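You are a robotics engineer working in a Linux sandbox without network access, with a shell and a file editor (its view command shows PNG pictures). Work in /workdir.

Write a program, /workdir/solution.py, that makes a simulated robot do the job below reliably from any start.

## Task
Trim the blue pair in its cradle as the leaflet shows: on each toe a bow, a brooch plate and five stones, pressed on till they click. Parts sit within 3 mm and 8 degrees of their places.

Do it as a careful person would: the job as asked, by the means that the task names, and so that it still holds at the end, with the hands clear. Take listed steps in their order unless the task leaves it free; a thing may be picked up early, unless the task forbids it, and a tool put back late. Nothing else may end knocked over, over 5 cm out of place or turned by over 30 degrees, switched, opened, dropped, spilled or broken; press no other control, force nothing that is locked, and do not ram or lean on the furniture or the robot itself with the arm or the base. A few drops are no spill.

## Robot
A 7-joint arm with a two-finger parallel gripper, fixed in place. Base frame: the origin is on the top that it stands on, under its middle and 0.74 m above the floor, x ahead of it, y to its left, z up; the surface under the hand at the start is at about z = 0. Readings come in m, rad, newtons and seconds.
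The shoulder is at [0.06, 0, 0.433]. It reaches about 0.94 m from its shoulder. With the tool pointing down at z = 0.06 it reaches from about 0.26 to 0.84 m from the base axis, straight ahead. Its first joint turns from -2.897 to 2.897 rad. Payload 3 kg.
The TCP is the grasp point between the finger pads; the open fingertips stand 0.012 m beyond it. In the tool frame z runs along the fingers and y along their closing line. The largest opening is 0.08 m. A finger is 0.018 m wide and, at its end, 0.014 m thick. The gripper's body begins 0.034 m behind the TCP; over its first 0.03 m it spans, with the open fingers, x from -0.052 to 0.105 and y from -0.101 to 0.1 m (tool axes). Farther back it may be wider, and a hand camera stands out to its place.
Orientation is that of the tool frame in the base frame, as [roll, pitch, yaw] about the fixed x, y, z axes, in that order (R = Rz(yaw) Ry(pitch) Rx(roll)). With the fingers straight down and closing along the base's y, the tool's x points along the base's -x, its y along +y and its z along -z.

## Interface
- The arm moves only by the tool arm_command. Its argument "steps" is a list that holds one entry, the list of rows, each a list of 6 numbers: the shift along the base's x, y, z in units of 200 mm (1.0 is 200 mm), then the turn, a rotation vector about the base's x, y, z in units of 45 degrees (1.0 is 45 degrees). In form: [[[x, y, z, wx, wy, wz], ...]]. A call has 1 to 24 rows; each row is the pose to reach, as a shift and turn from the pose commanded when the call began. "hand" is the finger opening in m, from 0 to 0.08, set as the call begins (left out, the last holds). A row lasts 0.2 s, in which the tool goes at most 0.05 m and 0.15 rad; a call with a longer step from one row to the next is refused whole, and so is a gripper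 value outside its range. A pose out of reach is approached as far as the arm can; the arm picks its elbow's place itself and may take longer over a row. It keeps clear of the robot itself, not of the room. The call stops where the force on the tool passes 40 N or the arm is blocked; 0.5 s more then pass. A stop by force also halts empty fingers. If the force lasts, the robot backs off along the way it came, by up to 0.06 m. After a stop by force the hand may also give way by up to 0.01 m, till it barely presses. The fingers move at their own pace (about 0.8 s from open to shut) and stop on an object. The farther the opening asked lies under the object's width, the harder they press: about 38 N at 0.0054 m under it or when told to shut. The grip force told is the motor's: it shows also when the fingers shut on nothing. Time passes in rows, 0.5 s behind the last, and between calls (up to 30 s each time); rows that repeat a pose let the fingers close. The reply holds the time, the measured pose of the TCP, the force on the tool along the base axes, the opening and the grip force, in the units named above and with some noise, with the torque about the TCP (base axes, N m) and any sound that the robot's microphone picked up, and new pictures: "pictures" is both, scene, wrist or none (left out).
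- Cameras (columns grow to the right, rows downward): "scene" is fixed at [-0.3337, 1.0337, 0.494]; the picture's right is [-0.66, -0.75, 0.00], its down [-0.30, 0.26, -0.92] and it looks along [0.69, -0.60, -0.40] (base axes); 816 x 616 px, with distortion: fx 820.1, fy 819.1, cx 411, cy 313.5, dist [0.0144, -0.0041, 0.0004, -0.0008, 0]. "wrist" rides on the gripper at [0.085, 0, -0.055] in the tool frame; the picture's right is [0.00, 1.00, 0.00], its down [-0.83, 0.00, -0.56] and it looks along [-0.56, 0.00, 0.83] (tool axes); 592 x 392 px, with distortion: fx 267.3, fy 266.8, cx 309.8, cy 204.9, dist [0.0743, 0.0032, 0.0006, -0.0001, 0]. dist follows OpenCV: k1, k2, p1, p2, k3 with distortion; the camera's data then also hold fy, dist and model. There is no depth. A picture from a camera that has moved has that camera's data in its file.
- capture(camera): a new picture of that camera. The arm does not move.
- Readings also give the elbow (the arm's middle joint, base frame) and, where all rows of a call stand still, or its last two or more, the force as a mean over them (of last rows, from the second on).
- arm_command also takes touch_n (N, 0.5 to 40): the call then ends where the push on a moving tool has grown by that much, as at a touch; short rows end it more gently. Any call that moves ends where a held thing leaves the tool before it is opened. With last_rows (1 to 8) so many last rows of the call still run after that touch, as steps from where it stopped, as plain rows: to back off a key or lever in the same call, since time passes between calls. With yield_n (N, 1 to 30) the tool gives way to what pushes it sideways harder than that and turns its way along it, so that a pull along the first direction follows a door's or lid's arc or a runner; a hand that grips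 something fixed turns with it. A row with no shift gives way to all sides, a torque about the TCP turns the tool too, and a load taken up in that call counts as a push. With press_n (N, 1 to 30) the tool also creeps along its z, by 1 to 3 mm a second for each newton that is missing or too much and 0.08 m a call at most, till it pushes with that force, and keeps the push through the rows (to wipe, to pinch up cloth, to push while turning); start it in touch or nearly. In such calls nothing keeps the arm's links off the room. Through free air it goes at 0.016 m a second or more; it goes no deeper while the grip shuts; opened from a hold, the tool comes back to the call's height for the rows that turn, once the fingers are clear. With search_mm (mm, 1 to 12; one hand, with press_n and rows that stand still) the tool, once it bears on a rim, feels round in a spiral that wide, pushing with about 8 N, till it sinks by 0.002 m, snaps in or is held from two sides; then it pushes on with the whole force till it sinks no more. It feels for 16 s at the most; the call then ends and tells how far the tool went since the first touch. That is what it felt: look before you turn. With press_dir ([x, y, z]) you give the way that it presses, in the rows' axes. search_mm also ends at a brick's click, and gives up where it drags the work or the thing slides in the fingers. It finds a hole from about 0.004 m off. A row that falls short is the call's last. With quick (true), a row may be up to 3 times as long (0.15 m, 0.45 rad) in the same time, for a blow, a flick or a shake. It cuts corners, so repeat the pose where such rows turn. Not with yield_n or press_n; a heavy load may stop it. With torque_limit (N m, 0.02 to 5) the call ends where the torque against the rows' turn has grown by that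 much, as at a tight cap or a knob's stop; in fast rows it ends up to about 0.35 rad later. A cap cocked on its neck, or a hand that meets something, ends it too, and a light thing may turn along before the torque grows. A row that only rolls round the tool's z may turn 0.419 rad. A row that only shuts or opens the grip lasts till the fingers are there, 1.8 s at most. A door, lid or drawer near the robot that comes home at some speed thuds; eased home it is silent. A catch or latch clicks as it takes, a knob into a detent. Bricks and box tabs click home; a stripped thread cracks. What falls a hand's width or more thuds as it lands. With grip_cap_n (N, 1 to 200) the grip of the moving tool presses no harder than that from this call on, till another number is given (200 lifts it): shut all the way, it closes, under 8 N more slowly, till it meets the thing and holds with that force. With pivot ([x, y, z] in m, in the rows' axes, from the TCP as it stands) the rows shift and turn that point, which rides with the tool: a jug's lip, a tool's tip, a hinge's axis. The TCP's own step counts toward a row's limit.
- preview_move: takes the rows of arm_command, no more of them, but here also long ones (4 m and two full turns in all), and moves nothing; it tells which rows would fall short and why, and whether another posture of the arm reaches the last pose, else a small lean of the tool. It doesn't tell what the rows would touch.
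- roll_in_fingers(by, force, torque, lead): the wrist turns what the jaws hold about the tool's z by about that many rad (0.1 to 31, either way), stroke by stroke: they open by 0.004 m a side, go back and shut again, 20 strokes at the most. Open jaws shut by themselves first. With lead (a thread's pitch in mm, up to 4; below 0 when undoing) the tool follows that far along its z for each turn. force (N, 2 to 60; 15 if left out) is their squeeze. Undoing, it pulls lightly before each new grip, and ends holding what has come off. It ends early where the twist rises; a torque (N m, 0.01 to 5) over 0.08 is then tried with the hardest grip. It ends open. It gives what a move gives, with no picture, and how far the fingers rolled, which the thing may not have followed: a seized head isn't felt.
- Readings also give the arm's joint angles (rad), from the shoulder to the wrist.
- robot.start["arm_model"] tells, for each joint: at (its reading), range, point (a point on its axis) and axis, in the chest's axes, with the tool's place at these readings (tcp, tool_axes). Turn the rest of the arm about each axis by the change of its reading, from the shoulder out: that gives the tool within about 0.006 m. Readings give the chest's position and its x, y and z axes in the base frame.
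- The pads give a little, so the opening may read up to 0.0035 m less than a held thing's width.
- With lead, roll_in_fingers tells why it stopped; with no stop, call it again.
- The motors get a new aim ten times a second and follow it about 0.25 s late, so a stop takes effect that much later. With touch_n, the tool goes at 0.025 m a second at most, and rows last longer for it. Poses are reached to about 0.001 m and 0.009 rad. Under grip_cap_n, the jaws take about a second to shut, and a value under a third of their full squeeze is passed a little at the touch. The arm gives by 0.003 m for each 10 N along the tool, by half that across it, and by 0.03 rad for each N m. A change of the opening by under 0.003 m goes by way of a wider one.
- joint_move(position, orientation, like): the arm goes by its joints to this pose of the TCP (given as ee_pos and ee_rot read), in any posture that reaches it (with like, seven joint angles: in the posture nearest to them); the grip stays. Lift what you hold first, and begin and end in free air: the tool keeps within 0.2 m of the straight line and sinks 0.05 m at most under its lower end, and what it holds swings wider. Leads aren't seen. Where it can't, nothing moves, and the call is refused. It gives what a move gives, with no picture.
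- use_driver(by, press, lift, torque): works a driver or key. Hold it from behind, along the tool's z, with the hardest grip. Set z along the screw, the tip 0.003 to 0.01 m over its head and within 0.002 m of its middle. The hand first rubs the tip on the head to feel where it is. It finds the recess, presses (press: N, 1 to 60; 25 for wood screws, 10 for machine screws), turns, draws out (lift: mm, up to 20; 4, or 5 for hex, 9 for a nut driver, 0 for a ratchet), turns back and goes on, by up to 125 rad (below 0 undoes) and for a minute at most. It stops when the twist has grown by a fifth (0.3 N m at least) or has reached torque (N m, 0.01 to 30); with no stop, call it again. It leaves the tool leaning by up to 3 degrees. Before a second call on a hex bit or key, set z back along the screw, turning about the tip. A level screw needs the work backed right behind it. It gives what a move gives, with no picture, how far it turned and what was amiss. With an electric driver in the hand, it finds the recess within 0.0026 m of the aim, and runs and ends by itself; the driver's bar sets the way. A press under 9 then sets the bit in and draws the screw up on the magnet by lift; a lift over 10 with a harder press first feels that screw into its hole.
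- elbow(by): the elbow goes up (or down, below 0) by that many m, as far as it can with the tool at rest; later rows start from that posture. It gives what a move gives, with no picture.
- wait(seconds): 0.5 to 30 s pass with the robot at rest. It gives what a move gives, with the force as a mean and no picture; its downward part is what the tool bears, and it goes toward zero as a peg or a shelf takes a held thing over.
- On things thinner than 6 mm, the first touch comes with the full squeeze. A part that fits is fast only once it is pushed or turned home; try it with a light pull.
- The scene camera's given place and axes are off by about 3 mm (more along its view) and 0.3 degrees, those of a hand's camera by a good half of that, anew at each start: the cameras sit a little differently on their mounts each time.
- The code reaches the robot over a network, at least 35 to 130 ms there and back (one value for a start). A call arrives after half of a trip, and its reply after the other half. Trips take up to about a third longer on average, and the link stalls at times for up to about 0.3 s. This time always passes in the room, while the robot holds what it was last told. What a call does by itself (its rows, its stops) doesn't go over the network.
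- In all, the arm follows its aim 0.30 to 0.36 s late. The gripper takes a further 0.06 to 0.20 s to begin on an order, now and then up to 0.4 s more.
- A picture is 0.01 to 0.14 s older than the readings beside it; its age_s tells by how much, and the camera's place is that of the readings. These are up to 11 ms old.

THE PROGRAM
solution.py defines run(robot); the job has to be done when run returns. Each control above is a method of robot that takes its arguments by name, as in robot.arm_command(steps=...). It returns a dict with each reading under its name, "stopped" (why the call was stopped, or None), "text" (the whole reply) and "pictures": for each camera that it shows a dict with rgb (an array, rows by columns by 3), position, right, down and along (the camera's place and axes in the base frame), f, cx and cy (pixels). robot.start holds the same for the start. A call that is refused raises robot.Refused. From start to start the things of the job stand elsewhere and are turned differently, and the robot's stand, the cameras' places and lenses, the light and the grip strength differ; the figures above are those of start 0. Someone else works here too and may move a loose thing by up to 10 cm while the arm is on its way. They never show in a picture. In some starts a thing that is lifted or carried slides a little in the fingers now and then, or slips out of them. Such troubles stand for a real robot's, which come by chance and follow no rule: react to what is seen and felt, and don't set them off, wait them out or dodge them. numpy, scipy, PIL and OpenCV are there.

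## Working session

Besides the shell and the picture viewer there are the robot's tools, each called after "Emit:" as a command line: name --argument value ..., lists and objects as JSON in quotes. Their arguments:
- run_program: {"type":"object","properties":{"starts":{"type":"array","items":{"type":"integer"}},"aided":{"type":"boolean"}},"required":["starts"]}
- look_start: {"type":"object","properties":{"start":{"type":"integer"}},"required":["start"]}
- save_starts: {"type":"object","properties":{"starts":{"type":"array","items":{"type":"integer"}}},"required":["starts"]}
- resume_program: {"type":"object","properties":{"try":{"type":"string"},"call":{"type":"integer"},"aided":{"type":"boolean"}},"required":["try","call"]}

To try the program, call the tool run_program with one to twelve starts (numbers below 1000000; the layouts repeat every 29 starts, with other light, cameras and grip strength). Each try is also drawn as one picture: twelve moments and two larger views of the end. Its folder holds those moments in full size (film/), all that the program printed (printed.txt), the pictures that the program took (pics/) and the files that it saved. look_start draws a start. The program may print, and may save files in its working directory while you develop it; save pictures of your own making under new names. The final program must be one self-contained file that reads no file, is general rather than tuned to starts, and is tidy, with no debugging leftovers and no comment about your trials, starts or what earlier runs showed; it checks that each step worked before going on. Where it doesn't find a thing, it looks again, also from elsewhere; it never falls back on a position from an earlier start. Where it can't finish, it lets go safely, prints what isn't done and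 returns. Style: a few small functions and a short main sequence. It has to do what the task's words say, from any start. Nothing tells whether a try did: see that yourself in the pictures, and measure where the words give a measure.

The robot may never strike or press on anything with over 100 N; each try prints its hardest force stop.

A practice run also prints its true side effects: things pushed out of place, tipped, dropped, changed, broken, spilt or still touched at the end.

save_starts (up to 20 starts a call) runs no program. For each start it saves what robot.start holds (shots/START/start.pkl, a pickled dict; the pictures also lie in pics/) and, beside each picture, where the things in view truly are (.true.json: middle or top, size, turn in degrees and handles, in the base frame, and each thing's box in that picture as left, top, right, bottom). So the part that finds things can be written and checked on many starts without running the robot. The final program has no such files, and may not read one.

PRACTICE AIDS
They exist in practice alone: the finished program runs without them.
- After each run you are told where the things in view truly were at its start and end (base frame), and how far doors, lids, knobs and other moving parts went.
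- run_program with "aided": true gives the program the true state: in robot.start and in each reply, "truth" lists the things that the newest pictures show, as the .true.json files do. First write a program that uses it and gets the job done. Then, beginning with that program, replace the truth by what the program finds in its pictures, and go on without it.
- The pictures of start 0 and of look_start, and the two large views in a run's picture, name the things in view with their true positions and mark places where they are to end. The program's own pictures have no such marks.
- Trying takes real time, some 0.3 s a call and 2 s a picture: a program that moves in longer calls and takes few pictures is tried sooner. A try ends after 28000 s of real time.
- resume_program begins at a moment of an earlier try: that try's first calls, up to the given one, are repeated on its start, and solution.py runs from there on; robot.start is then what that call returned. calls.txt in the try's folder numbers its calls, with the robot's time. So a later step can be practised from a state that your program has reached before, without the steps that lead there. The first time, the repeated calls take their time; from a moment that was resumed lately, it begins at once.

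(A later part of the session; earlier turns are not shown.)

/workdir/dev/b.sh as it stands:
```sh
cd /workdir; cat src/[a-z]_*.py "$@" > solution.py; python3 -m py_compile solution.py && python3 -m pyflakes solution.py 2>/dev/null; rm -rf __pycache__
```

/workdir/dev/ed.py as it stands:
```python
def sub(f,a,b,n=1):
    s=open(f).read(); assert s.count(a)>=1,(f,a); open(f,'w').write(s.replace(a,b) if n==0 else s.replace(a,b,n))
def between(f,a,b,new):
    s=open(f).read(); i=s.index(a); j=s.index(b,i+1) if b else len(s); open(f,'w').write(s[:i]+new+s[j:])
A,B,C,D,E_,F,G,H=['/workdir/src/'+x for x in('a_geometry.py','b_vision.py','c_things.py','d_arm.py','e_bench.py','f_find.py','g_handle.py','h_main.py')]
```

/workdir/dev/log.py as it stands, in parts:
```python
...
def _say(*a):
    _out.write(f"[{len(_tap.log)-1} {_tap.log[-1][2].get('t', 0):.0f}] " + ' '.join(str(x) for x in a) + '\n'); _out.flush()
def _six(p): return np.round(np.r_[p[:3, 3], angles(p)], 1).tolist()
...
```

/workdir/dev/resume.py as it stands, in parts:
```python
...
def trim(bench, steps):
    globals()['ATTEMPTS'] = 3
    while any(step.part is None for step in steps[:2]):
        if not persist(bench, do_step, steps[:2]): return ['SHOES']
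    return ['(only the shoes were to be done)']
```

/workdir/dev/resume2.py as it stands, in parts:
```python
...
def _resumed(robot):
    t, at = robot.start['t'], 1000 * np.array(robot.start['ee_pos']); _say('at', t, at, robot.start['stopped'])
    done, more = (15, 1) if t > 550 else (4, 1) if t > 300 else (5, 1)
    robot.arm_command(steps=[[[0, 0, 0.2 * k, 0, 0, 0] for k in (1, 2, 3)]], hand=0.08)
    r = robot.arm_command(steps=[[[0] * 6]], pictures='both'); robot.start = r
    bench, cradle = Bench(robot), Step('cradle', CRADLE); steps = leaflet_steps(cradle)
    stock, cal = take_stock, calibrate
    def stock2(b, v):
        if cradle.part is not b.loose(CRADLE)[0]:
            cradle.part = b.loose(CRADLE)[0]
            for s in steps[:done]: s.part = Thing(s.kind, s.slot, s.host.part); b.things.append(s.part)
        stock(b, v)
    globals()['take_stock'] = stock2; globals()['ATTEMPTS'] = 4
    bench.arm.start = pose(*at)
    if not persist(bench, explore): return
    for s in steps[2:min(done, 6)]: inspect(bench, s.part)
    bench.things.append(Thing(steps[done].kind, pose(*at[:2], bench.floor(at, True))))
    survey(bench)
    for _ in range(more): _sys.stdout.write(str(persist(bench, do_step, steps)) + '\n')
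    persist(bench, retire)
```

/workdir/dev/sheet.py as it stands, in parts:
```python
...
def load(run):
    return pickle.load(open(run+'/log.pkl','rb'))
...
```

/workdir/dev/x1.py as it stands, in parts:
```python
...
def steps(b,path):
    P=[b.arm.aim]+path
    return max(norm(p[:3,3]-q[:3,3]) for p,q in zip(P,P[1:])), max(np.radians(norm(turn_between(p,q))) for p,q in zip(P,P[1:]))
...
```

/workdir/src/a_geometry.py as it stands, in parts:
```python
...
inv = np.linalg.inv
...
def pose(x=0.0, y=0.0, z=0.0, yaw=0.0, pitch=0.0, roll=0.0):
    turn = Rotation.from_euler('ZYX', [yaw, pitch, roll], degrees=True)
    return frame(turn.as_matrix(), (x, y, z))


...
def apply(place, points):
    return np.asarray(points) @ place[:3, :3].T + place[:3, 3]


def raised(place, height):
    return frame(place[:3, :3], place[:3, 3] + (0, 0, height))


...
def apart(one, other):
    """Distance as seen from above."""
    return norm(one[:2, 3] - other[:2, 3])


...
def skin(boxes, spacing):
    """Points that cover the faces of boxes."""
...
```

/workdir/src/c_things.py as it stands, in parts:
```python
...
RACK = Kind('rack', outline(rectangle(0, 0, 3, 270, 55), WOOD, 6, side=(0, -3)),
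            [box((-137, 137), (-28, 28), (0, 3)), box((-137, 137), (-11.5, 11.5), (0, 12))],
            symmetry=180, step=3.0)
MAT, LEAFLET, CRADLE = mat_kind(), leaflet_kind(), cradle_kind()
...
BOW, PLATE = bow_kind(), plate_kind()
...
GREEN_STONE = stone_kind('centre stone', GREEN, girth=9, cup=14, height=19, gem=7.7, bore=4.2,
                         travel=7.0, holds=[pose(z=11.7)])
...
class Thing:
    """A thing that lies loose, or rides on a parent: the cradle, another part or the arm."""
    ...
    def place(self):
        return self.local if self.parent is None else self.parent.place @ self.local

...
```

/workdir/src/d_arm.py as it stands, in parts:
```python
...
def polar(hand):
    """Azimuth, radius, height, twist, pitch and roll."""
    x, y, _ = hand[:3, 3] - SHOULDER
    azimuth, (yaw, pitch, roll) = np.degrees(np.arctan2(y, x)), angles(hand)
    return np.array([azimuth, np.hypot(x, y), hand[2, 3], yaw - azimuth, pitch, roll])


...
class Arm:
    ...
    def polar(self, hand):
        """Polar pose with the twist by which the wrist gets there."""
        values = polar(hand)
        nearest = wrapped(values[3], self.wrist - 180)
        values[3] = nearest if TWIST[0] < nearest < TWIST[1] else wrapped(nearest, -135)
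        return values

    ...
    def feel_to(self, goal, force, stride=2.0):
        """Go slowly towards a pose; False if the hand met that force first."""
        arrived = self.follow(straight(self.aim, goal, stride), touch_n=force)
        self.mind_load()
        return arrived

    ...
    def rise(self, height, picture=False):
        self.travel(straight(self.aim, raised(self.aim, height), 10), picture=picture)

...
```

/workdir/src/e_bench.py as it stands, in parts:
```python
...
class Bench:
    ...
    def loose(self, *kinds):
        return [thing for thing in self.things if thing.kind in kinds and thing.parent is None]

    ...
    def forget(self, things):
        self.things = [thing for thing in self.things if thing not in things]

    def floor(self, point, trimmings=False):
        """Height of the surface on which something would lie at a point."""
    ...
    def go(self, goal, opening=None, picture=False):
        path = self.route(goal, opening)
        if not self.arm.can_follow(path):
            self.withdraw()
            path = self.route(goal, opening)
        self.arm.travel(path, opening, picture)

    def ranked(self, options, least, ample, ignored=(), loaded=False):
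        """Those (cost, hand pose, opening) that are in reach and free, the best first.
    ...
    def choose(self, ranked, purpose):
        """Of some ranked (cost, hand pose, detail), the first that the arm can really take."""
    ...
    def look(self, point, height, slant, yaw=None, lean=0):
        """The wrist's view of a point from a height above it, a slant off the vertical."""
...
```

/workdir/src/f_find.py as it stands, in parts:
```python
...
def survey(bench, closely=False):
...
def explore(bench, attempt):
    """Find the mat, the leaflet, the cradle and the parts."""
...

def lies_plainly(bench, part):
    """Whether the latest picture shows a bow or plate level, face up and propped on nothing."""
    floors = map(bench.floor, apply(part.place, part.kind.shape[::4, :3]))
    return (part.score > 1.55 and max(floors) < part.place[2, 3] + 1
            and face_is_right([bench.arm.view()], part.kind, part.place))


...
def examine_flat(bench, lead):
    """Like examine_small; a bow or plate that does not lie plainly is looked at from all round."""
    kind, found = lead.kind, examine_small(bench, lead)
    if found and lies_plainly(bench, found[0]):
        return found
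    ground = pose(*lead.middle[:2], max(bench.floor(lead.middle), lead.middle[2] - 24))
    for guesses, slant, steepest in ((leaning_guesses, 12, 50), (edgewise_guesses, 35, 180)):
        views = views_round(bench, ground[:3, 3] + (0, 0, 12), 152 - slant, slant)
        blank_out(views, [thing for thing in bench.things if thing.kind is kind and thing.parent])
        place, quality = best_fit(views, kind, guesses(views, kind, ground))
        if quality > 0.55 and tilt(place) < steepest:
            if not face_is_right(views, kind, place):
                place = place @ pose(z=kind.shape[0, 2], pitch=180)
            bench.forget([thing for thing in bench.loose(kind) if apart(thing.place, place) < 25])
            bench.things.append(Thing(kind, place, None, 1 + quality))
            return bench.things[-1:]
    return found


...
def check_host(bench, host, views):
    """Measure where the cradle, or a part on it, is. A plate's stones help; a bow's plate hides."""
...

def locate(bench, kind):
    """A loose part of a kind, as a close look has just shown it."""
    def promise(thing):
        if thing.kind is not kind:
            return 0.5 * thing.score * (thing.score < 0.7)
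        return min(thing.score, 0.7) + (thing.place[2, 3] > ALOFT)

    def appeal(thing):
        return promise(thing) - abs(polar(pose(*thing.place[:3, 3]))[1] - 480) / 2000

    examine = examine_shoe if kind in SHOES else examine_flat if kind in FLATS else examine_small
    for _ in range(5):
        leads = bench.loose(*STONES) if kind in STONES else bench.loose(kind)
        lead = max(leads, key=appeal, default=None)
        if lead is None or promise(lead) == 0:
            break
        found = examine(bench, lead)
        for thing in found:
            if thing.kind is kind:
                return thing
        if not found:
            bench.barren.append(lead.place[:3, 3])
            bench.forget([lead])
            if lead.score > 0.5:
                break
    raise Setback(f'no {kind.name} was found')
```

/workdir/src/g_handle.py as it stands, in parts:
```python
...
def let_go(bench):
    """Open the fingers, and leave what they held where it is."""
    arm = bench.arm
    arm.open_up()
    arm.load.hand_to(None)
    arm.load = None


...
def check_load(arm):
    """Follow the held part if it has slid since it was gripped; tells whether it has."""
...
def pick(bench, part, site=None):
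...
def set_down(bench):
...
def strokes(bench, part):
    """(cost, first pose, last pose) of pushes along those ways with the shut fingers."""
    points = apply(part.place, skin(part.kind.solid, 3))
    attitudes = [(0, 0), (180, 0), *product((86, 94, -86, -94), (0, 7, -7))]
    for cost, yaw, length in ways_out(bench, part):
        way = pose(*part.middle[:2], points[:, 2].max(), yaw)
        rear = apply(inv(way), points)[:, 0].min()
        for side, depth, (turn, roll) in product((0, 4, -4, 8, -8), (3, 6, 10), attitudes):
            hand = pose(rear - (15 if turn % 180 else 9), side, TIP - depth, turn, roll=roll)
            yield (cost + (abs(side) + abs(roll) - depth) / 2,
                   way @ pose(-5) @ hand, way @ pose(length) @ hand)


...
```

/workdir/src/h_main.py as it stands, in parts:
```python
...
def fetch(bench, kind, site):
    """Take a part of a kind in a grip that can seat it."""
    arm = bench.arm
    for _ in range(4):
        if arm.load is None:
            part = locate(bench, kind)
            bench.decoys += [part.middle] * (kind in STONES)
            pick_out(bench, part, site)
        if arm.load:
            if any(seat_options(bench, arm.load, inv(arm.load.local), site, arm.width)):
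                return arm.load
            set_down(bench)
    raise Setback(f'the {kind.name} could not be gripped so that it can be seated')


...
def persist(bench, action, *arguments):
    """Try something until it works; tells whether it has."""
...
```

```bash
cd /workdir; for r in runs/050_* runs/051_*; do grep -v "   fit \|take_stock" $r/out.txt | cut -c1-170 | tail -24; echo; done
```

```text
[0 332] at 332.4 [241.4 522.4  68.5] stopped in row 8: the held thing left the tool; the commanded pose is now the measured one
[17 370] SETBACK in calibrate the cradle was not seen clearly
[17 370] PRINT Setback: the cradle was not seen clearly
[21 378]     elbow [-0.398, -0.4, 1.227, 2.498, 0.511, 0.852, -1.161] [-0.175, -0.258, 1.007, 2.513, 0.311, 0.792, -1.014]
[22 381]     joint_move [-0.175, -0.258, 1.007, 2.513, 0.311, 0.792, -1.014] [0.813, -0.141, 0.007, 2.522, 0.0, 0.763, -0.787]
[22 381] recover  
[37 416] SETBACK in calibrate the cradle was not seen clearly
[37 416] PRINT Setback: the cradle was not seen clearly
[41 424]     elbow [-0.361, -0.361, 1.189, 2.506, 0.459, 0.824, -1.124] [0.037, -0.197, 0.787, 2.52, 0.197, 0.768, -0.934]
[42 426]     joint_move [0.037, -0.197, 0.787, 2.52, 0.197, 0.768, -0.934] [0.803, -0.141, 0.014, 2.52, 0.009, 0.761, -0.796]
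[42 426] recover  
[63 464] SETBACK in calibrate the cradle was not seen clearly
[63 464] PRINT Setback: the cradle was not seen clearly
[67 473]     elbow [-0.368, -0.38, 1.194, 2.503, 0.482, 0.838, -1.143] [-0.084, -0.229, 0.911, 2.513, 0.251, 0.787, -0.976]
[68 475]     joint_move [-0.084, -0.229, 0.911, 2.513, 0.251, 0.787, -0.976] [0.808, -0.143, 0.012, 2.522, 0.01, 0.759, -0.796]
[68 475] recover  
[83 508] SETBACK in calibrate the cradle was not seen clearly
[83 508] PRINT Setback: the cradle was not seen clearly
[87 516]     elbow [-0.335, -0.354, 1.162, 2.512, 0.45, 0.82, -1.121] [0.143, -0.187, 0.682, 2.527, 0.169, 0.761, -0.916]
[88 518]     joint_move [0.143, -0.187, 0.682, 2.527, 0.169, 0.761, -0.916] [0.813, -0.141, 0.005, 2.52, 0.0, 0.764, -0.782]
[88 518] recover  

[0 600] at 599.6 [322.  242.7 142.8] stopped in row 11: the held thing left the tool; the commanded pose is now the measured one
[18 636] SETBACK in calibrate the cradle was not seen clearly
[18 636] PRINT Setback: the cradle was not seen clearly
[22 648]     joint_move [-1.539, 0.26, 2.145, 2.513, -0.309, 0.794, -0.559] [0.585, -0.141, 0.03, 2.522, -0.002, 0.759, -0.782]
[22 648] recover  
[37 681] SETBACK in calibrate the cradle was not seen clearly
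[37 681] PRINT Setback: the cradle was not seen clearly
[41 693]     joint_move [-1.531, 0.26, 2.135, 2.513, -0.309, 0.794, -0.555] [0.586, -0.141, 0.023, 2.52, 0.005, 0.764, -0.787]
[41 693] recover  
[62 732] SETBACK in calibrate the cradle was not seen clearly
[62 732] PRINT Setback: the cradle was not seen clearly
[66 744]     joint_move [-1.525, 0.26, 2.131, 2.51, -0.309, 0.799, -0.557] [0.586, -0.143, 0.024, 2.522, 0.005, 0.764, -0.791]
[66 744] recover  
[81 778] SETBACK in calibrate the cradle was not seen clearly
[81 778] PRINT Setback: the cradle was not seen clearly
[85 789]     joint_move [-1.531, 0.257, 2.135, 2.508, -0.304, 0.801, -0.557] [0.579, -0.143, 0.035, 2.52, 0.005, 0.761, -0.791]
[85 789] recover  
```

```bash
cd /workdir && python3 - <<'EOF'
exec(open('dev/ed.py').read())
sub('dev/resume2.py',"    globals()['take_stock'] = stock2;","    globals()['calibrate'] = lambda b: check_host(b, cradle.part, [b.look(cradle.part.middle, 300, 10)])\n    globals()['take_stock'] = stock2;")
sub('dev/resume2.py',"globals()['ATTEMPTS'] = 4","globals()['ATTEMPTS'] = 3")
sub('dev/resume2.py',"    if not persist(bench, explore): return\n","    with suppress(Setback): explore(bench, 0)\n")
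EOF
sh dev/b.sh dev/log.py dev/resume2.py
```

```text
(no output)
```

Emit:
resume_program --try "048_start457" --call 366

```text
start 457: the program ran to its end; ended at 692 s after 50 calls; force stops 0; side effects: none; picture: runs/052_start457/film.png
truly, at the start (base frame, m): shoe cradle middle [0.375, 0.22, 0.027], turned -90.0 degrees; blue left shoe middle [0.369, -0.115, 0.063], turned 90.0 degrees; blue right shoe middle [0.368, 0.0, 0.063], turned 90.0 degrees; white bow middle [0.23, 0.58, 0.024], turned -90.0 degrees; gold brooch plate middle [0.373, 0.58, 0.025], turned -90.0 degrees; white bow middle [0.298, 0.58, 0.024], turned -90.0 degrees; gold brooch plate middle [0.447, 0.58, 0.025], turned -90.0 degrees; pink stone middle [0.157, 0.514, 0.015], turned 128.0 degrees; pink stone middle [0.456, 0.418, 0.015], turned 130.0 degrees; pink stone middle [0.428, 0.64, 0.015], turned 129.0 degrees; pink stone middle [0.516, 0.5, 0.015], turned -1.0 degrees; green centre stone middle [0.283, 0.067, 0.018], turned -15.0 degrees; pink stone middle [0.519, 0.369, 0.015], turned -27.0 degrees; pink stone middle [0.16, 0.415, 0.015], turned -179.0 degrees; pink stone middle [0.241, 0.657, 0.015], turned -131.0 degrees; pink stone middle [0.359, 0.426, 0.015], turned 64.0 degrees
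truly, at the end (base frame, m): shoe cradle middle [0.375, 0.22, 0.027], turned -90.0 degrees; blue left shoe middle [0.373, 0.164, 0.081], turned 90.0 degrees; blue right shoe middle [0.373, 0.276, 0.081], turned 90.0 degrees; white bow middle [0.316, 0.164, 0.075], turned -89.0 degrees; gold brooch plate middle [0.317, 0.163, 0.082], turned 180.0 degrees; white bow middle [0.316, 0.276, 0.075], turned -91.0 degrees; gold brooch plate middle [0.316, 0.276, 0.082], turned 178.0 degrees; pink stone middle [0.305, 0.175, 0.087], turned 173.0 degrees; pink stone middle [0.304, 0.265, 0.087], turned 112.0 degrees; pink stone middle [0.329, 0.288, 0.087], turned 29.0 degrees; green centre stone middle [0.316, 0.276, 0.092], turned -2.0 degrees; pink stone middle [0.328, 0.264, 0.087], turned -91.0 degrees; pink stone middle [0.305, 0.151, 0.087], turned 137.0 degrees; pink stone middle [0.305, 0.289, 0.087], turned 152.0 degrees; pink stone middle [0.329, 0.175, 0.087], turned 33.0 degrees; green centre stone middle [0.317, 0.163, 0.09], turned -38.0 degrees
True
```

```bash
cd /workdir; for r in runs/052_*; do grep -v "   fit \|take_stock\|joint_move\|elbow" $r/out.txt | cut -c1-170 | tail -32; echo; done
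```

```text
[0 600] at 600.4 [317.7 276.3 120.8] None
[13 626] SETBACK in explore the cradle is not where it was
[32 661] sightings [('centr', [319.4, 277.9, 90.5], 0, 1.86)] (2s)
[32 661] locate ('centre stone', [319.4, 277.9, 81.0, 0.0, 0.0, 0.0]) (2s)
[41 676] pick ([-0.4, -0.1, 24.4, 15.0, 0.1, -0.0], 'w', 15.9, 'polar', [47.0, 379.0, 130.0, -32.0, 0.0, 0.0], 'grip', 26.0) 
[45 681]     . stopped in row 7: the force on the tool changed by as much as was aske [] z 109.2 F [1.1, -1.1, -0.2] w 0.0159
[46 683]     .  ['heard: snap'] z 104.6 F [-1.5, -1.9, 6.3] w 0.0159
[47 685]     .  ['heard: pop'] z 105.4 F [0.8, 0.1, 0.9] w 0.0261
[47 685] seat ([320.0, 278.1, 81.0, -1.5, 0.0, 0.0], 'hand', [319.8, 277.6, 105.4, 13.6, 0.1, 0.1], 'twist', -41) 
[48 688] verify_trimming [0.0, 0.0, 3.0, 0.0, 0.0, 0.0] 
[48 688] do_step DONE 16 centre stone on the right shoe (4s)
```

```bash
cd /workdir && cat > dev/plant.py <<'EOF'


# ---- dev: planted mishaps
def make_room(*a): pass
def _plant_straddle(bench, attempt):
    arm = bench.arm; p = locate(bench, PLATE); pick(bench, p); rack = bench.loose(RACK)[0].place
    x = apply(inv(rack), p.place[:3, 3])[0]
    opts = [(abs(dx) / 10, rack @ pose(x + dx, y, 8, yaw + 10) @ inv(p.local), 50) for y in (-35, 35) for dx in (-60, -30, 0, 30, 60) for yaw in (0, 180) if abs(x + dx) < 110]
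    h, _ = bench.choose(bench.ranked(opts, 0.5, 30, loaded=True), 'plant'); bench.go(h); let_go(bench); arm.rise(40); p.score = 0.45; _say('PLANTED straddle', _six(p.place))
def _plant_flip(bench, attempt):
    p = locate(bench, PLATE); p.local = p.local @ pose(z=3, pitch=180); pick(bench, p); set_down(bench); _say('PLANTED flip', _six(p.place))
def _plant_gap(bench, attempt):
    arm = bench.arm; p = locate(bench, GREEN_STONE); pick(bench, p); c = bench.loose(CRADLE)[0].place
    opts = [(0, c @ pose(-62, -7, 52, yaw), 26) for yaw in (90, -90)]
    h, _ = bench.choose(bench.ranked(opts, 0.3, 5, loaded=True), 'plant'); bench.go(raised(h, 70)); arm.feel_to(h, 3, 4); let_go(bench); arm.rise(70); _say('PLANTED gap', _six(p.place))
    p.local = pose(*p.place[:2, 3], 27)
def _get(bench, site, attempt):
    if attempt: survey(bench)
    if not attempt: bench.forget([t for t in bench.loose(GREEN_STONE) if apart(t.place, site) > 90])
    fetch(bench, GREEN_STONE, site); set_down(bench)
def trim(bench, steps):
    globals()['ATTEMPTS'] = 3
    for _ in range(4): persist(bench, do_step, steps)
    _say('PLANTING'); persist(bench, _plant_straddle); persist(bench, _plant_flip)
    r = [persist(bench, do_step, steps) for _ in range(2)]
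    persist(bench, _plant_gap); r.append(persist(bench, _get, raised(steps[2].site, 9)))
    return [str(r)]
EOF
sh dev/b.sh dev/log.py dev/plant.py
```

```text
(no output)
```

Emit:
run_program --starts '[446,449,452]' --aided true

```text
start 446: the program ran to its end; ended at 485 s after 258 calls; force stops 0; side effects: none; picture: runs/053_start446/film.png
truly, at the start (base frame, m): shoe cradle middle [0.375, 0.22, 0.027], turned -90.0 degrees; blue left shoe middle [0.35, -0.172, 0.063], turned -78.0 degrees; blue right shoe middle [0.368, 0.0, 0.063], turned 90.0 degrees; white bow middle [0.23, 0.58, 0.024], turned -90.0 degrees; gold brooch plate middle [0.373, 0.58, 0.025], turned -90.0 degrees; white bow middle [0.298, 0.58, 0.024], turned -90.0 degrees; gold brooch plate middle [0.447, 0.58, 0.025], turned -90.0 degrees; pink stone middle [0.32, 0.463, 0.015], turned -58.0 degrees; pink stone middle [0.197, 0.385, 0.015], turned 135.0 degrees; pink stone middle [0.257, 0.38, 0.015], turned 106.0 degrees; pink stone middle [0.399, 0.457, 0.015], turned -139.0 degrees; green centre stone middle [0.379, 0.07, 0.018], turned -109.0 degrees; pink stone middle [0.447, 0.378, 0.015], turned -54.0 degrees; pink stone middle [0.455, 0.426, 0.015], turned 28.0 degrees; pink stone middle [-0.005, 0.374, 0.006], turned 93.0 degrees; pink stone middle [0.397, 0.394, 0.015], turned -111.0 degrees
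truly, at the end (base frame, m): shoe cradle middle [0.375, 0.22, 0.027], turned -90.0 degrees; blue left shoe middle [0.374, 0.164, 0.081], turned 90.0 degrees; blue right shoe middle [0.374, 0.275, 0.081], turned 90.0 degrees; white bow middle [0.318, 0.163, 0.075], turned -90.0 degrees; gold brooch plate middle [0.49, 0.567, 0.015], turned -108.0 degrees; white bow middle [0.318, 0.275, 0.075], turned -91.0 degrees; gold brooch plate middle [0.318, 0.163, 0.082], turned -90.0 degrees; pink stone middle [0.32, 0.463, 0.015], turned -58.0 degrees; pink stone middle [0.197, 0.385, 0.015], turned 135.0 degrees; pink stone middle [0.257, 0.38, 0.015], turned 106.0 degrees; pink stone middle [0.399, 0.457, 0.015], turned -139.0 degrees; pink stone middle [0.447, 0.378, 0.015], turned -54.0 degrees; pink stone middle [0.455, 0.426, 0.015], turned 28.0 degrees; pink stone middle [-0.005, 0.374, 0.006], turned 93.0 degrees; pink stone middle [0.397, 0.394, 0.015], turned -111.0 degrees; green centre stone middle [0.205, 0.447, 0.018], turned 59.0 degrees
Not done: [True, False, True]
cpu 89 calls 259

start 449: the program ran to its end; ended at 653 s after 347 calls; force stops 1, the hardest at 40 N; side effects: none; picture: runs/053_start449/film.png
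truly, at the start (base frame, m): shoe cradle middle [0.456, -0.074, 0.027], turned -135.0 degrees; blue left shoe middle [0.279, -0.398, 0.063], turned -124.0 degrees; blue right shoe middle [0.296, -0.225, 0.063], turned 45.0 degrees; white bow middle [0.608, 0.283, 0.024], turned -135.0 degrees; gold brooch plate middle [0.709, 0.182, 0.025], turned -135.0 degrees; white bow middle [0.656, 0.235, 0.024], turned -135.0 degrees; gold brooch plate middle [0.762, 0.129, 0.025], turned -135.0 degrees; pink stone middle [0.483, 0.251, 0.015], turned 62.0 degrees; pink stone middle [0.75, 0.064, 0.015], turned 9.0 degrees; pink stone middle [0.748, 0.27, 0.015], turned 62.0 degrees; pink stone middle [0.7, -0.024, 0.015], turned 114.0 degrees; green centre stone middle [0.56, 0.144, 0.018], turned 46.0 degrees; pink stone middle [0.45, 0.213, 0.015], turned -111.0 degrees; pink stone middle [0.5, 0.209, 0.015], turned -173.0 degrees; pink stone middle [0.407, 0.185, 0.015], turned 139.0 degrees; pink stone middle [0.624, 0.137, 0.015], turned -15.0 degrees
truly, at the end (base frame, m): shoe cradle middle [0.456, -0.074, 0.027], turned -135.0 degrees; blue left shoe middle [0.416, -0.112, 0.081], turned 45.0 degrees; blue right shoe middle [0.493, -0.033, 0.081], turned 45.0 degrees; white bow middle [0.377, -0.072, 0.075], turned -135.0 degrees; gold brooch plate middle [0.454, 0.007, 0.082], turned 134.0 degrees; white bow middle [0.454, 0.007, 0.075], turned -135.0 degrees; gold brooch plate middle [0.376, -0.072, 0.082], turned -45.0 degrees; pink stone middle [0.483, 0.251, 0.015], turned 62.0 degrees; pink stone middle [0.75, 0.064, 0.015], turned 9.0 degrees; pink stone middle [0.748, 0.27, 0.015], turned 62.0 degrees; pink stone middle [0.7, -0.024, 0.015], turned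 114.0 degrees; green centre stone middle [0.653, 0.06, 0.018], turned 31.0 degrees; pink stone middle [0.45, 0.213, 0.015], turned -111.0 degrees; pink stone middle [0.5, 0.209, 0.015], turned -173.0 degrees; pink stone middle [0.407, 0.185, 0.015], turned 139.0 degrees; pink stone middle [0.627, 0.134, 0.015], turned -17.0 degrees
Not done: [True, True, True]
cpu 98 calls 348

start 452: the program ran to its end; ended at 468 s after 236 calls; force stops 0; side effects: none; picture: runs/053_start452/film.png
truly, at the start (base frame, m): shoe cradle middle [0.375, 0.32, 0.027], turned -90.0 degrees; blue left shoe middle [0.413, -0.006, 0.063], turned 84.0 degrees; blue right shoe middle [0.368, 0.1, 0.063], turned 90.0 degrees; white bow middle [0.23, 0.68, 0.024], turned -90.0 degrees; gold brooch plate middle [0.373, 0.68, 0.025], turned -90.0 degrees; white bow middle [0.298, 0.68, 0.024], turned -90.0 degrees; gold brooch plate middle [0.447, 0.68, 0.025], turned -90.0 degrees; pink stone middle [0.38, 0.546, 0.015], turned 108.0 degrees; pink stone middle [0.273, 0.552, 0.015], turned 31.0 degrees; pink stone middle [0.188, 0.442, 0.015], turned 148.0 degrees; pink stone middle [0.511, 0.602, 0.015], turned 95.0 degrees; green centre stone middle [0.31, 0.476, 0.018], turned 147.0 degrees; pink stone middle [0.339, 0.745, 0.015], turned 136.0 degrees; pink stone middle [0.467, 0.565, 0.015], turned 169.0 degrees; pink stone middle [0.201, 0.242, 0.015], turned -92.0 degrees; pink stone middle [0.441, 0.623, 0.015], turned 60.0 degrees
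truly, at the end (base frame, m): shoe cradle middle [0.375, 0.32, 0.027], turned -90.0 degrees; blue left shoe middle [0.374, 0.264, 0.081], turned 90.0 degrees; blue right shoe middle [0.373, 0.376, 0.081], turned 90.0 degrees; white bow middle [0.317, 0.263, 0.075], turned -89.0 degrees; gold brooch plate middle [0.396, 0.701, 0.021], turned -100.0 degrees; white bow middle [0.317, 0.377, 0.075], turned -89.0 degrees; gold brooch plate middle [0.317, 0.263, 0.082], turned -89.0 degrees; pink stone middle [0.38, 0.546, 0.015], turned 108.0 degrees; pink stone middle [0.273, 0.552, 0.015], turned 31.0 degrees; pink stone middle [0.188, 0.442, 0.015], turned 148.0 degrees; pink stone middle [0.511, 0.602, 0.015], turned 95.0 degrees; green centre stone middle [0.241, 0.525, 0.018], turned 144.0 degrees; pink stone middle [0.339, 0.745, 0.015], turned 136.0 degrees; pink stone middle [0.467, 0.565, 0.015], turned 169.0 degrees; pink stone middle [0.201, 0.242, 0.015], turned -92.0 degrees; pink stone middle [0.441, 0.623, 0.015], turned 60.0 degrees
Not done: [True, False, True]
cpu 82 calls 237
```

```bash
cd /workdir; for r in runs/053_*; do sed -n '/PLANTED straddle/,$p' $r/out.txt | grep -v "   fit \|take_stock\|joint_move\|elbow\|    \. \|PRINT\|verify\|seat \|locate" | cut -c1-150; echo; done
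```

```text
[130 230] PLANTED straddle [681.2, 156.8, 18.7, -35.0, 0.1, -0.1]
[132 232] sightings [('brooc', [761.2, 130.4, 23.6], 0, 1.76)] 
[139 243] pick ([-0.0, 11.1, -8.0, -90.0, 22.0, -180.0], 'w', 38.1, 'polar', [11.0, 707.0, 56.0, -56.0, -22.0, -0.0], 'grip', 27.4) 
[142 247] SETBACK in set_down the arm was stopped: stopped in row 14: the held thing left the tool; the commanded pose is now the measured one
[146 255] recover  
[148 258] sightings [] 
[154 272] best_fit ([625.5, 145.2, 20.0], 'tilt', 17, 'q0.85') 
[154 272] face_is_right (False, 3) 
[160 284] pick ([-0.9, 0.0, 8.7, 0.0, -0.0, 0.0], 'w', 36.8, 'polar', [15.0, 583.0, 54.0, 43.0, 15.0, -9.0], 'grip', 27.0) 
[165 295] set_down [507.8, 142.8, 65.6, 14.9, -0.1, 0.0] 
[165 295] PLANTED flip [510.4, 142.5, 9.0, 14.9, 0.0, 0.0]
[169 302] sightings [('brooc', [511.4, 145.4, 11.6], 0, 1.33)] 
[175 316] best_fit ([510.5, 142.1, 15.8], 'tilt', 3, 'q0.75') 
[175 316] face_is_right (False, 3) 
[182 326] pick ([-11.6, 0.0, -8.3, 0.1, 24.3, -179.7], 'w', 37.9, 'polar', [17.0, 484.0, 53.0, 177.0, -22.0, 0.0], 'grip', 26.7) 
[188 338] set_down [499.2, 151.9, 114.3, 133.7, 80.1, -0.9] 
[190 343] sightings [('brooc', [495.4, 156.5, 11.6], 0, 1.82)] 
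[198 355] pick ([0.0, 0.8, 13.2, 90.0, -0.0, 0.0], 'w', 36.7, 'polar', [20.0, 463.0, 47.0, 114.0, 0.0, 0.0], 'grip', 26.7) 
[201 359] check_load ('SLID', [0.1, 0.1, 13.9, 89.9, -0.0, 0.5]) 
[216 380] do_step DONE 5 brooch plate on the left shoe (5s)
[221 386] sightings [('brooc', [679.3, 155.3, 11.6], 0, 1.53)] 
[228 403] best_fit ([680.7, 156.4, 13.6], 'tilt', 4, 'q0.75') 
[228 403] face_is_right (True, 3) 
[234 416] SETBACK in pick the fingers did not close on the brooch plate
[238 423] recover  
[248 451] sightings [('brooc', [690.3, 154.4, 11.6], 0, 1.58)] 
[254 463] best_fit ([688.9, 154.1, 14.0], 'tilt', 6, 'q0.81') 
[254 463] face_is_right (True, 3) 
[262 477] SETBACK in pick the fingers did not close on the brooch plate
[266 484] recover  
[290 552] sightings [('brooc', [711.6, 136.5, 14.6], 0, 1.72)] 
[297 562] pick ([-0.6, -0.0, 13.3, -0.0, -0.3, 0.0], 'w', 36.7, 'polar', [12.0, 665.0, 49.0, 32.0, -0.0, 0.0], 'grip', 27.1) 
[305 577] do_step DONE 6 brooch plate on the right shoe (33s)
[307 580] sightings [('centr', [560.2, 145.3, 18.5], 0, 2.0)] 
[313 589] pick ([0.3, 0.2, 23.9, 30.0, -0.1, 0.0], 'w', 15.8, 'polar', [16.0, 522.0, 58.0, 14.0, -0.0, -0.0], 'grip', 26.6) 
[315 592] recover  
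[317 594] sightings [('centr', [605.7, 46.3, 18.5], 0, 2.0)] 
[323 603] pick ([0.2, 0.1, 23.4, 15.0, -0.1, 0.0], 'w', 16.6, 'polar', [5.0, 548.0, 57.0, 10.0, -0.0, 0.0], 'grip', 27.5) 
[325 606] recover  
[329 615] sightings [] 
[332 624] sightings [('pink ', [449.9, 213.7, 14.5], 0, 2.0), ('pink ', [482.8, 252.1, 14.5], 0, 2.0)] 
[334 628] sightings [('pink ', [748.5, 270.9, 14.5], 0, 2.0)] 
[338 636] sightings [] 
[340 638] recover  
[345 649] set_down [274.0, -412.0, 72.1, -104.9, -0.2, 0.1] 
```

```bash
cd /workdir && for r in runs/053_start446 runs/053_start452; do sed -n '/PLANTING/,$p' $r/out.txt | grep -v "   fit \|take_stock\|joint_move\|elbow\|    \. \|SETBACK\|verify\|seat \|locate\|recover" | cut -c1-140 | head -34; echo; done; grep "^\[\(22[89]\|23[0-5]\|25[4-9]\|26[0-2]\|29[0-9]\) " runs/053_start449/out.txt | grep -v "   fit"| cut -c1-170; grep "PRINT\|40 N" runs/053_start449/out.txt | cut -c1-150; python3 - <<'EOF'
import pickle
L=pickle.load(open('/workdir/runs/053_start449/tap.pkl','rb'))
for i in (231,232,233,234,259,260,261,262):
    r=L[i][2]; print(i,L[i][0],r.get('ee_pos'),r.get('ee_rot'),r.get('grip_width'),r.get('wrist_force'))
EOF
```

```text
[118 203] PLANTING
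[120 207] sightings [('brooc', [372.8, 580.6, 23.6], 0, 1.82)] 
[125 216] pick ([-0.5, -0.0, 9.5, -0.0, -0.2, -0.0], 'w', 37.0, 'polar', [62.0, 659.0, 56.0, -62.0, -0.0, 0.0], 'grip', 25.8) 
[125 216] PRINT Setback: the hand finds no room to plant
[129 221] sightings [('brooc', [447.4, 579.9, 23.6], 0, 1.82)] 
[134 228] pick ([1.0, -0.0, 10.1, 0.0, -0.0, -0.0], 'w', 36.7, 'polar', [56.0, 698.0, 56.0, -56.0, 0.0, -0.0], 'grip', 25.8) 
[134 228] PRINT Setback: the hand finds no room to plant
[136 231] PRINT Setback: no brooch plate was found
[138 234] PRINT Setback: no brooch plate was found
[140 236] PRINT Setback: no brooch plate was found
[142 239] PRINT Setback: no brooch plate was found
[149 252] set_down [207.4, 448.9, 60.4, 30.2, -0.2, 0.1] 
[154 261] sightings [('brooc', [206.8, 450.1, 11.6], 0, 1.82)] 
[161 271] pick ([0.7, 0.0, 13.4, 0.0, 0.2, 0.0], 'w', 36.6, 'polar', [72.0, 473.0, 47.0, -41.0, 0.0, 0.0], 'grip', 26.4) 
[176 295] do_step DONE 5 brooch plate on the left shoe 
[178 298] PRINT Setback: no brooch plate was found
[190 326] PRINT Setback: no brooch plate was found
[216 394] PRINT Setback: no brooch plate was found
[222 405] sightings [('pink ', [446.9, 378.9, 14.5], 0, 2.0), ('centr', [481.4, 359.6, 18.5], 0, 2.0)] 
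[229 418] pick ([-0.2, 0.9, 25.2, -75.0, -8.2, 0.0], 'w', 16.0, 'polar', [40.0, 554.0, 59.0, -115.0, -8.0, 0.0], 'grip', 25.9) 
[235 431] PLANTED gap [312.3, 216.6, 35.7, -14.8, 2.0, 7.8]
[237 435] sightings [('centr', [313.1, 217.4, 36.5], 0, 2.0)] 
[242 444] PRINT Setback: the centre stone is not between the fingers as it should be
[256 481] set_down [205.2, 447.5, 73.3, 29.9, 0.1, -0.0] 

[98 184] PLANTING
[100 188] sightings [('brooc', [372.5, 680.4, 23.6], 0, 1.84)] 
[105 197] pick ([0.2, -0.0, 10.3, 180.0, 0.3, 0.0], 'w', 36.6, 'polar', [65.0, 749.0, 56.0, 115.0, 0.0, -0.0], 'grip', 34.0) 
[105 197] PRINT Setback: the hand finds no room to plant
[109 202] sightings [('brooc', [446.1, 680.3, 23.6], 0, 1.86)] 
[115 210] pick ([-0.4, 0.4, 11.7, 135.0, -15.2, 0.0], 'w', 47.8, 'polar', [60.0, 782.0, 57.0, 75.0, -15.0, -0.0], 'grip', 33.9) 
[115 210] PRINT Setback: the hand finds no room to plant
[117 212] PRINT Setback: no brooch plate was found
[119 215] PRINT Setback: no brooch plate was found
[121 218] PRINT Setback: no brooch plate was found
[123 220] PRINT Setback: no brooch plate was found
[132 240] set_down [486.2, 129.5, 62.8, 90.3, -15.1, 0.0] 
[137 250] sightings [('brooc', [487.7, 128.9, 11.6], 0, 1.72)] 
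[143 260] pick ([0.1, 0.0, 12.6, 0.0, 0.0, -0.0], 'w', 36.7, 'polar', [17.0, 446.0, 46.0, 29.0, -0.0, 0.0], 'grip', 33.9) 
[148 270] do_step DONE 5 brooch plate on the left shoe (3s)
[150 273] PRINT Setback: no brooch plate was found
[162 300] PRINT Setback: no brooch plate was found
[188 370] PRINT Setback: no brooch plate was found
[194 379] sightings [] 
[194 379] PRINT Setback: no centre stone was found
[200 390] sightings [('centr', [141.5, 623.4, 9.5], 0, 2.0)] 
[202 392] sightings [('centr', [141.3, 623.5, 9.5], 0, 2.0)] 
[207 400] pick ([-0.2, 0.3, 24.3, 120.0, 0.0, 0.0], 'w', 16.0, 'polar', [83.0, 629.0, 49.0, 37.0, 0.0, -0.0], 'grip', 34.0) 
[212 413] PLANTED gap [312.4, 312.2, 37.1, -29.9, -0.1, -0.1]
[215 418] sightings [('centr', [313.0, 311.7, 36.5], 0, 2.0)] 
[221 436] nudge_out [276.6, 315.9, 118.6, -85.7, -0.1, -0.0] 
[224 444] sightings [('centr', [252.5, 308.2, 36.5], 0, 2.0)] 
[229 453] pick ([0.0, -0.1, 23.8, 105.0, -0.1, 0.0], 'w', 16.6, 'polar', [58.0, 364.0, 76.0, 47.0, -0.0, 0.0], 'grip', 33.8) 
[234 464] set_down [204.3, 493.5, 72.5, 120.0, 0.1, -0.2] 

[228 403] best_fit ([680.7, 156.4, 13.6], 'tilt', 4, 'q0.75') 
[228 403] face_is_right (True, 3) 
[228 403] locate ('brooch plate', [680.7, 156.4, 13.6, 54.8, -2.3, -3.3]) (2s)
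[234 416] SETBACK in pick the fingers did not close on the brooch plate
[234 416] PRINT Setback: the fingers did not close on the brooch plate
[254 463] best_fit ([688.9, 154.1, 14.0], 'tilt', 6, 'q0.81') 
[254 463] face_is_right (True, 3) 
[254 463] locate ('brooch plate', [688.9, 154.1, 14.0, 55.2, -3.8, -4.0]) (3s)
[262 477] SETBACK in pick the fingers did not close on the brooch plate
[262 477] PRINT Setback: the fingers did not close on the brooch plate
[290 552] sightings [('brooc', [711.6, 136.5, 14.6], 0, 1.72)] 
[290 552] locate ('brooch plate', [711.6, 136.5, 12.0, 43.3, 0.0, 0.0]) 
[297 562] pick ([-0.6, -0.0, 13.3, -0.0, -0.3, 0.0], 'w', 36.7, 'polar', [12.0, 665.0, 49.0, 32.0, -0.0, 0.0], 'grip', 27.1) 
[142 247] PRINT Setback: the arm was stopped: stopped in row 14: the held thing left the tool; the commanded pose is now the measured one
[193 348]     . stopped in row 5: the force on the tool passed its limit at 40 N (the  [] z 21.3 F [0.0, -0.8, 1.6] w 0.0519
[234 416] PRINT Setback: the fingers did not close on the brooch plate
[262 477] PRINT Setback: the fingers did not close on the brooch plate
[313 589] PRINT Setback: the hand finds no room to plant
[323 603] PRINT Setback: the hand finds no room to plant
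[338 636] PRINT Setback: no centre stone was found
231 arm_command [0.6799, 0.1566, 0.0448] [-3.081, 0.04, -2.185] 0.0518 [-0.2, 0.2, 0.0]
232 arm_command [0.6803, 0.1572, 0.0267] [-3.081, 0.04, -2.185] 0.0518 [-1.3, -0.2, 0.1]
233 arm_command [0.6804, 0.1572, 0.027] [-3.081, 0.04, -2.185] 0.0001 [-0.3, 0.6, 1.4]
234 arm_command [0.6804, 0.1571, 0.0271] [-3.081, 0.042, -2.185] 0.052 [-0.5, -0.1, -0.2]
259 arm_command [0.6887, 0.1543, 0.0275] [-3.077, 0.067, -2.18] 0.0519 [-0.6, -0.9, 0.1]
260 arm_command [0.688, 0.1535, 0.0271] [-3.068, 0.066, -2.178] 0.0519 [-0.3, -0.3, 0.1]
261 arm_command [0.688, 0.1535, 0.0271] [-3.068, 0.066, -2.178] 0.0 [-0.9, 0.0, 0.8]
262 arm_command [0.688, 0.1535, 0.0271] [-3.068, 0.066, -2.178] 0.0519 [0.1, 0.5, -0.3]
```

```bash
cd /workdir && python3 - <<'EOF'
exec(open('dev/ed.py').read())
sub(F,"def lies_plainly(",'''def grounded(bench, kind, place):
    """A fitted pose, let down a little if the part would float above what is under it."""
    gap = [point[2] - bench.floor(point) for point in apply(place, skin(kind.solid, 5))]
    return raised(place, -np.clip(min((one for one in gap if one > -2), default=0), 0, 3))


def lies_plainly(''')
sub(F,"bench.things.append(Thing(kind, place, None, 1 + quality))","bench.things.append(Thing(kind, grounded(bench, kind, place), None, 1 + quality))")
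sub(F,'''def locate(bench, kind):
    """A loose part of a kind, as a close look has just shown it."""''','''def locate(bench, kind, site):
    """A loose part of a kind, preferably near its site, as a close look has just shown it."""''')
sub(F,"abs(polar(pose(*thing.place[:3, 3]))[1] - 480) / 2000","apart(thing.place, site) / 4000")
sub(H,"part = locate(bench, kind)","part = locate(bench, kind, site)")
sub(G,"product((86, 94, -86, -94), (0, 7, -7))","product((90, -90, 86, 94, -86, -94), (0, 7, -7))")
EOF
cat > dev/plant2.py <<'EOF'


# ---- dev: planted mishaps
def make_room(*a): pass
def _plant(bench, kind, y0, yaw0):
    arm = bench.arm; p = locate(bench, kind, pose()); pick(bench, p); rack = bench.loose(RACK)[0].place
    x = apply(inv(rack), p.place[:3, 3])[0]
    opts = [(abs(dx) / 10, rack @ pose(x + dx, y, 8, yaw + yaw0) @ inv(p.local), arm.width + 10) for y in (-y0, y0) for dx in (-60, -30, 0, 30, 60) for yaw in range(0, 360, kind.symmetry) if abs(x + dx) < 110]
    h, _ = bench.choose(bench.ranked(opts, 0.5, 30, loaded=True), 'plant'); bench.go(h); let_go(bench); arm.rise(40); _say('PLANTED straddle', _six(p.place))
    for t in bench.loose(kind): t.score = 1 if t is p else 0.4
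def trim(bench, steps):
    c = bench.loose(CRADLE)[0].place
    _plant(bench, PLATE, (34, 38, 42)[int(c[1, 3] // 50) % 3], 4)
    def get(bench, attempt):
        fetch(bench, PLATE, raised(c, 70)); check_load(bench.arm); set_down(bench)
    globals()['ATTEMPTS'] = 2
    return [str(persist(bench, get))]
EOF
sh dev/b.sh dev/log.py dev/plant2.py; awk 'length>100' src/*.py
```

```text
(no output)
```

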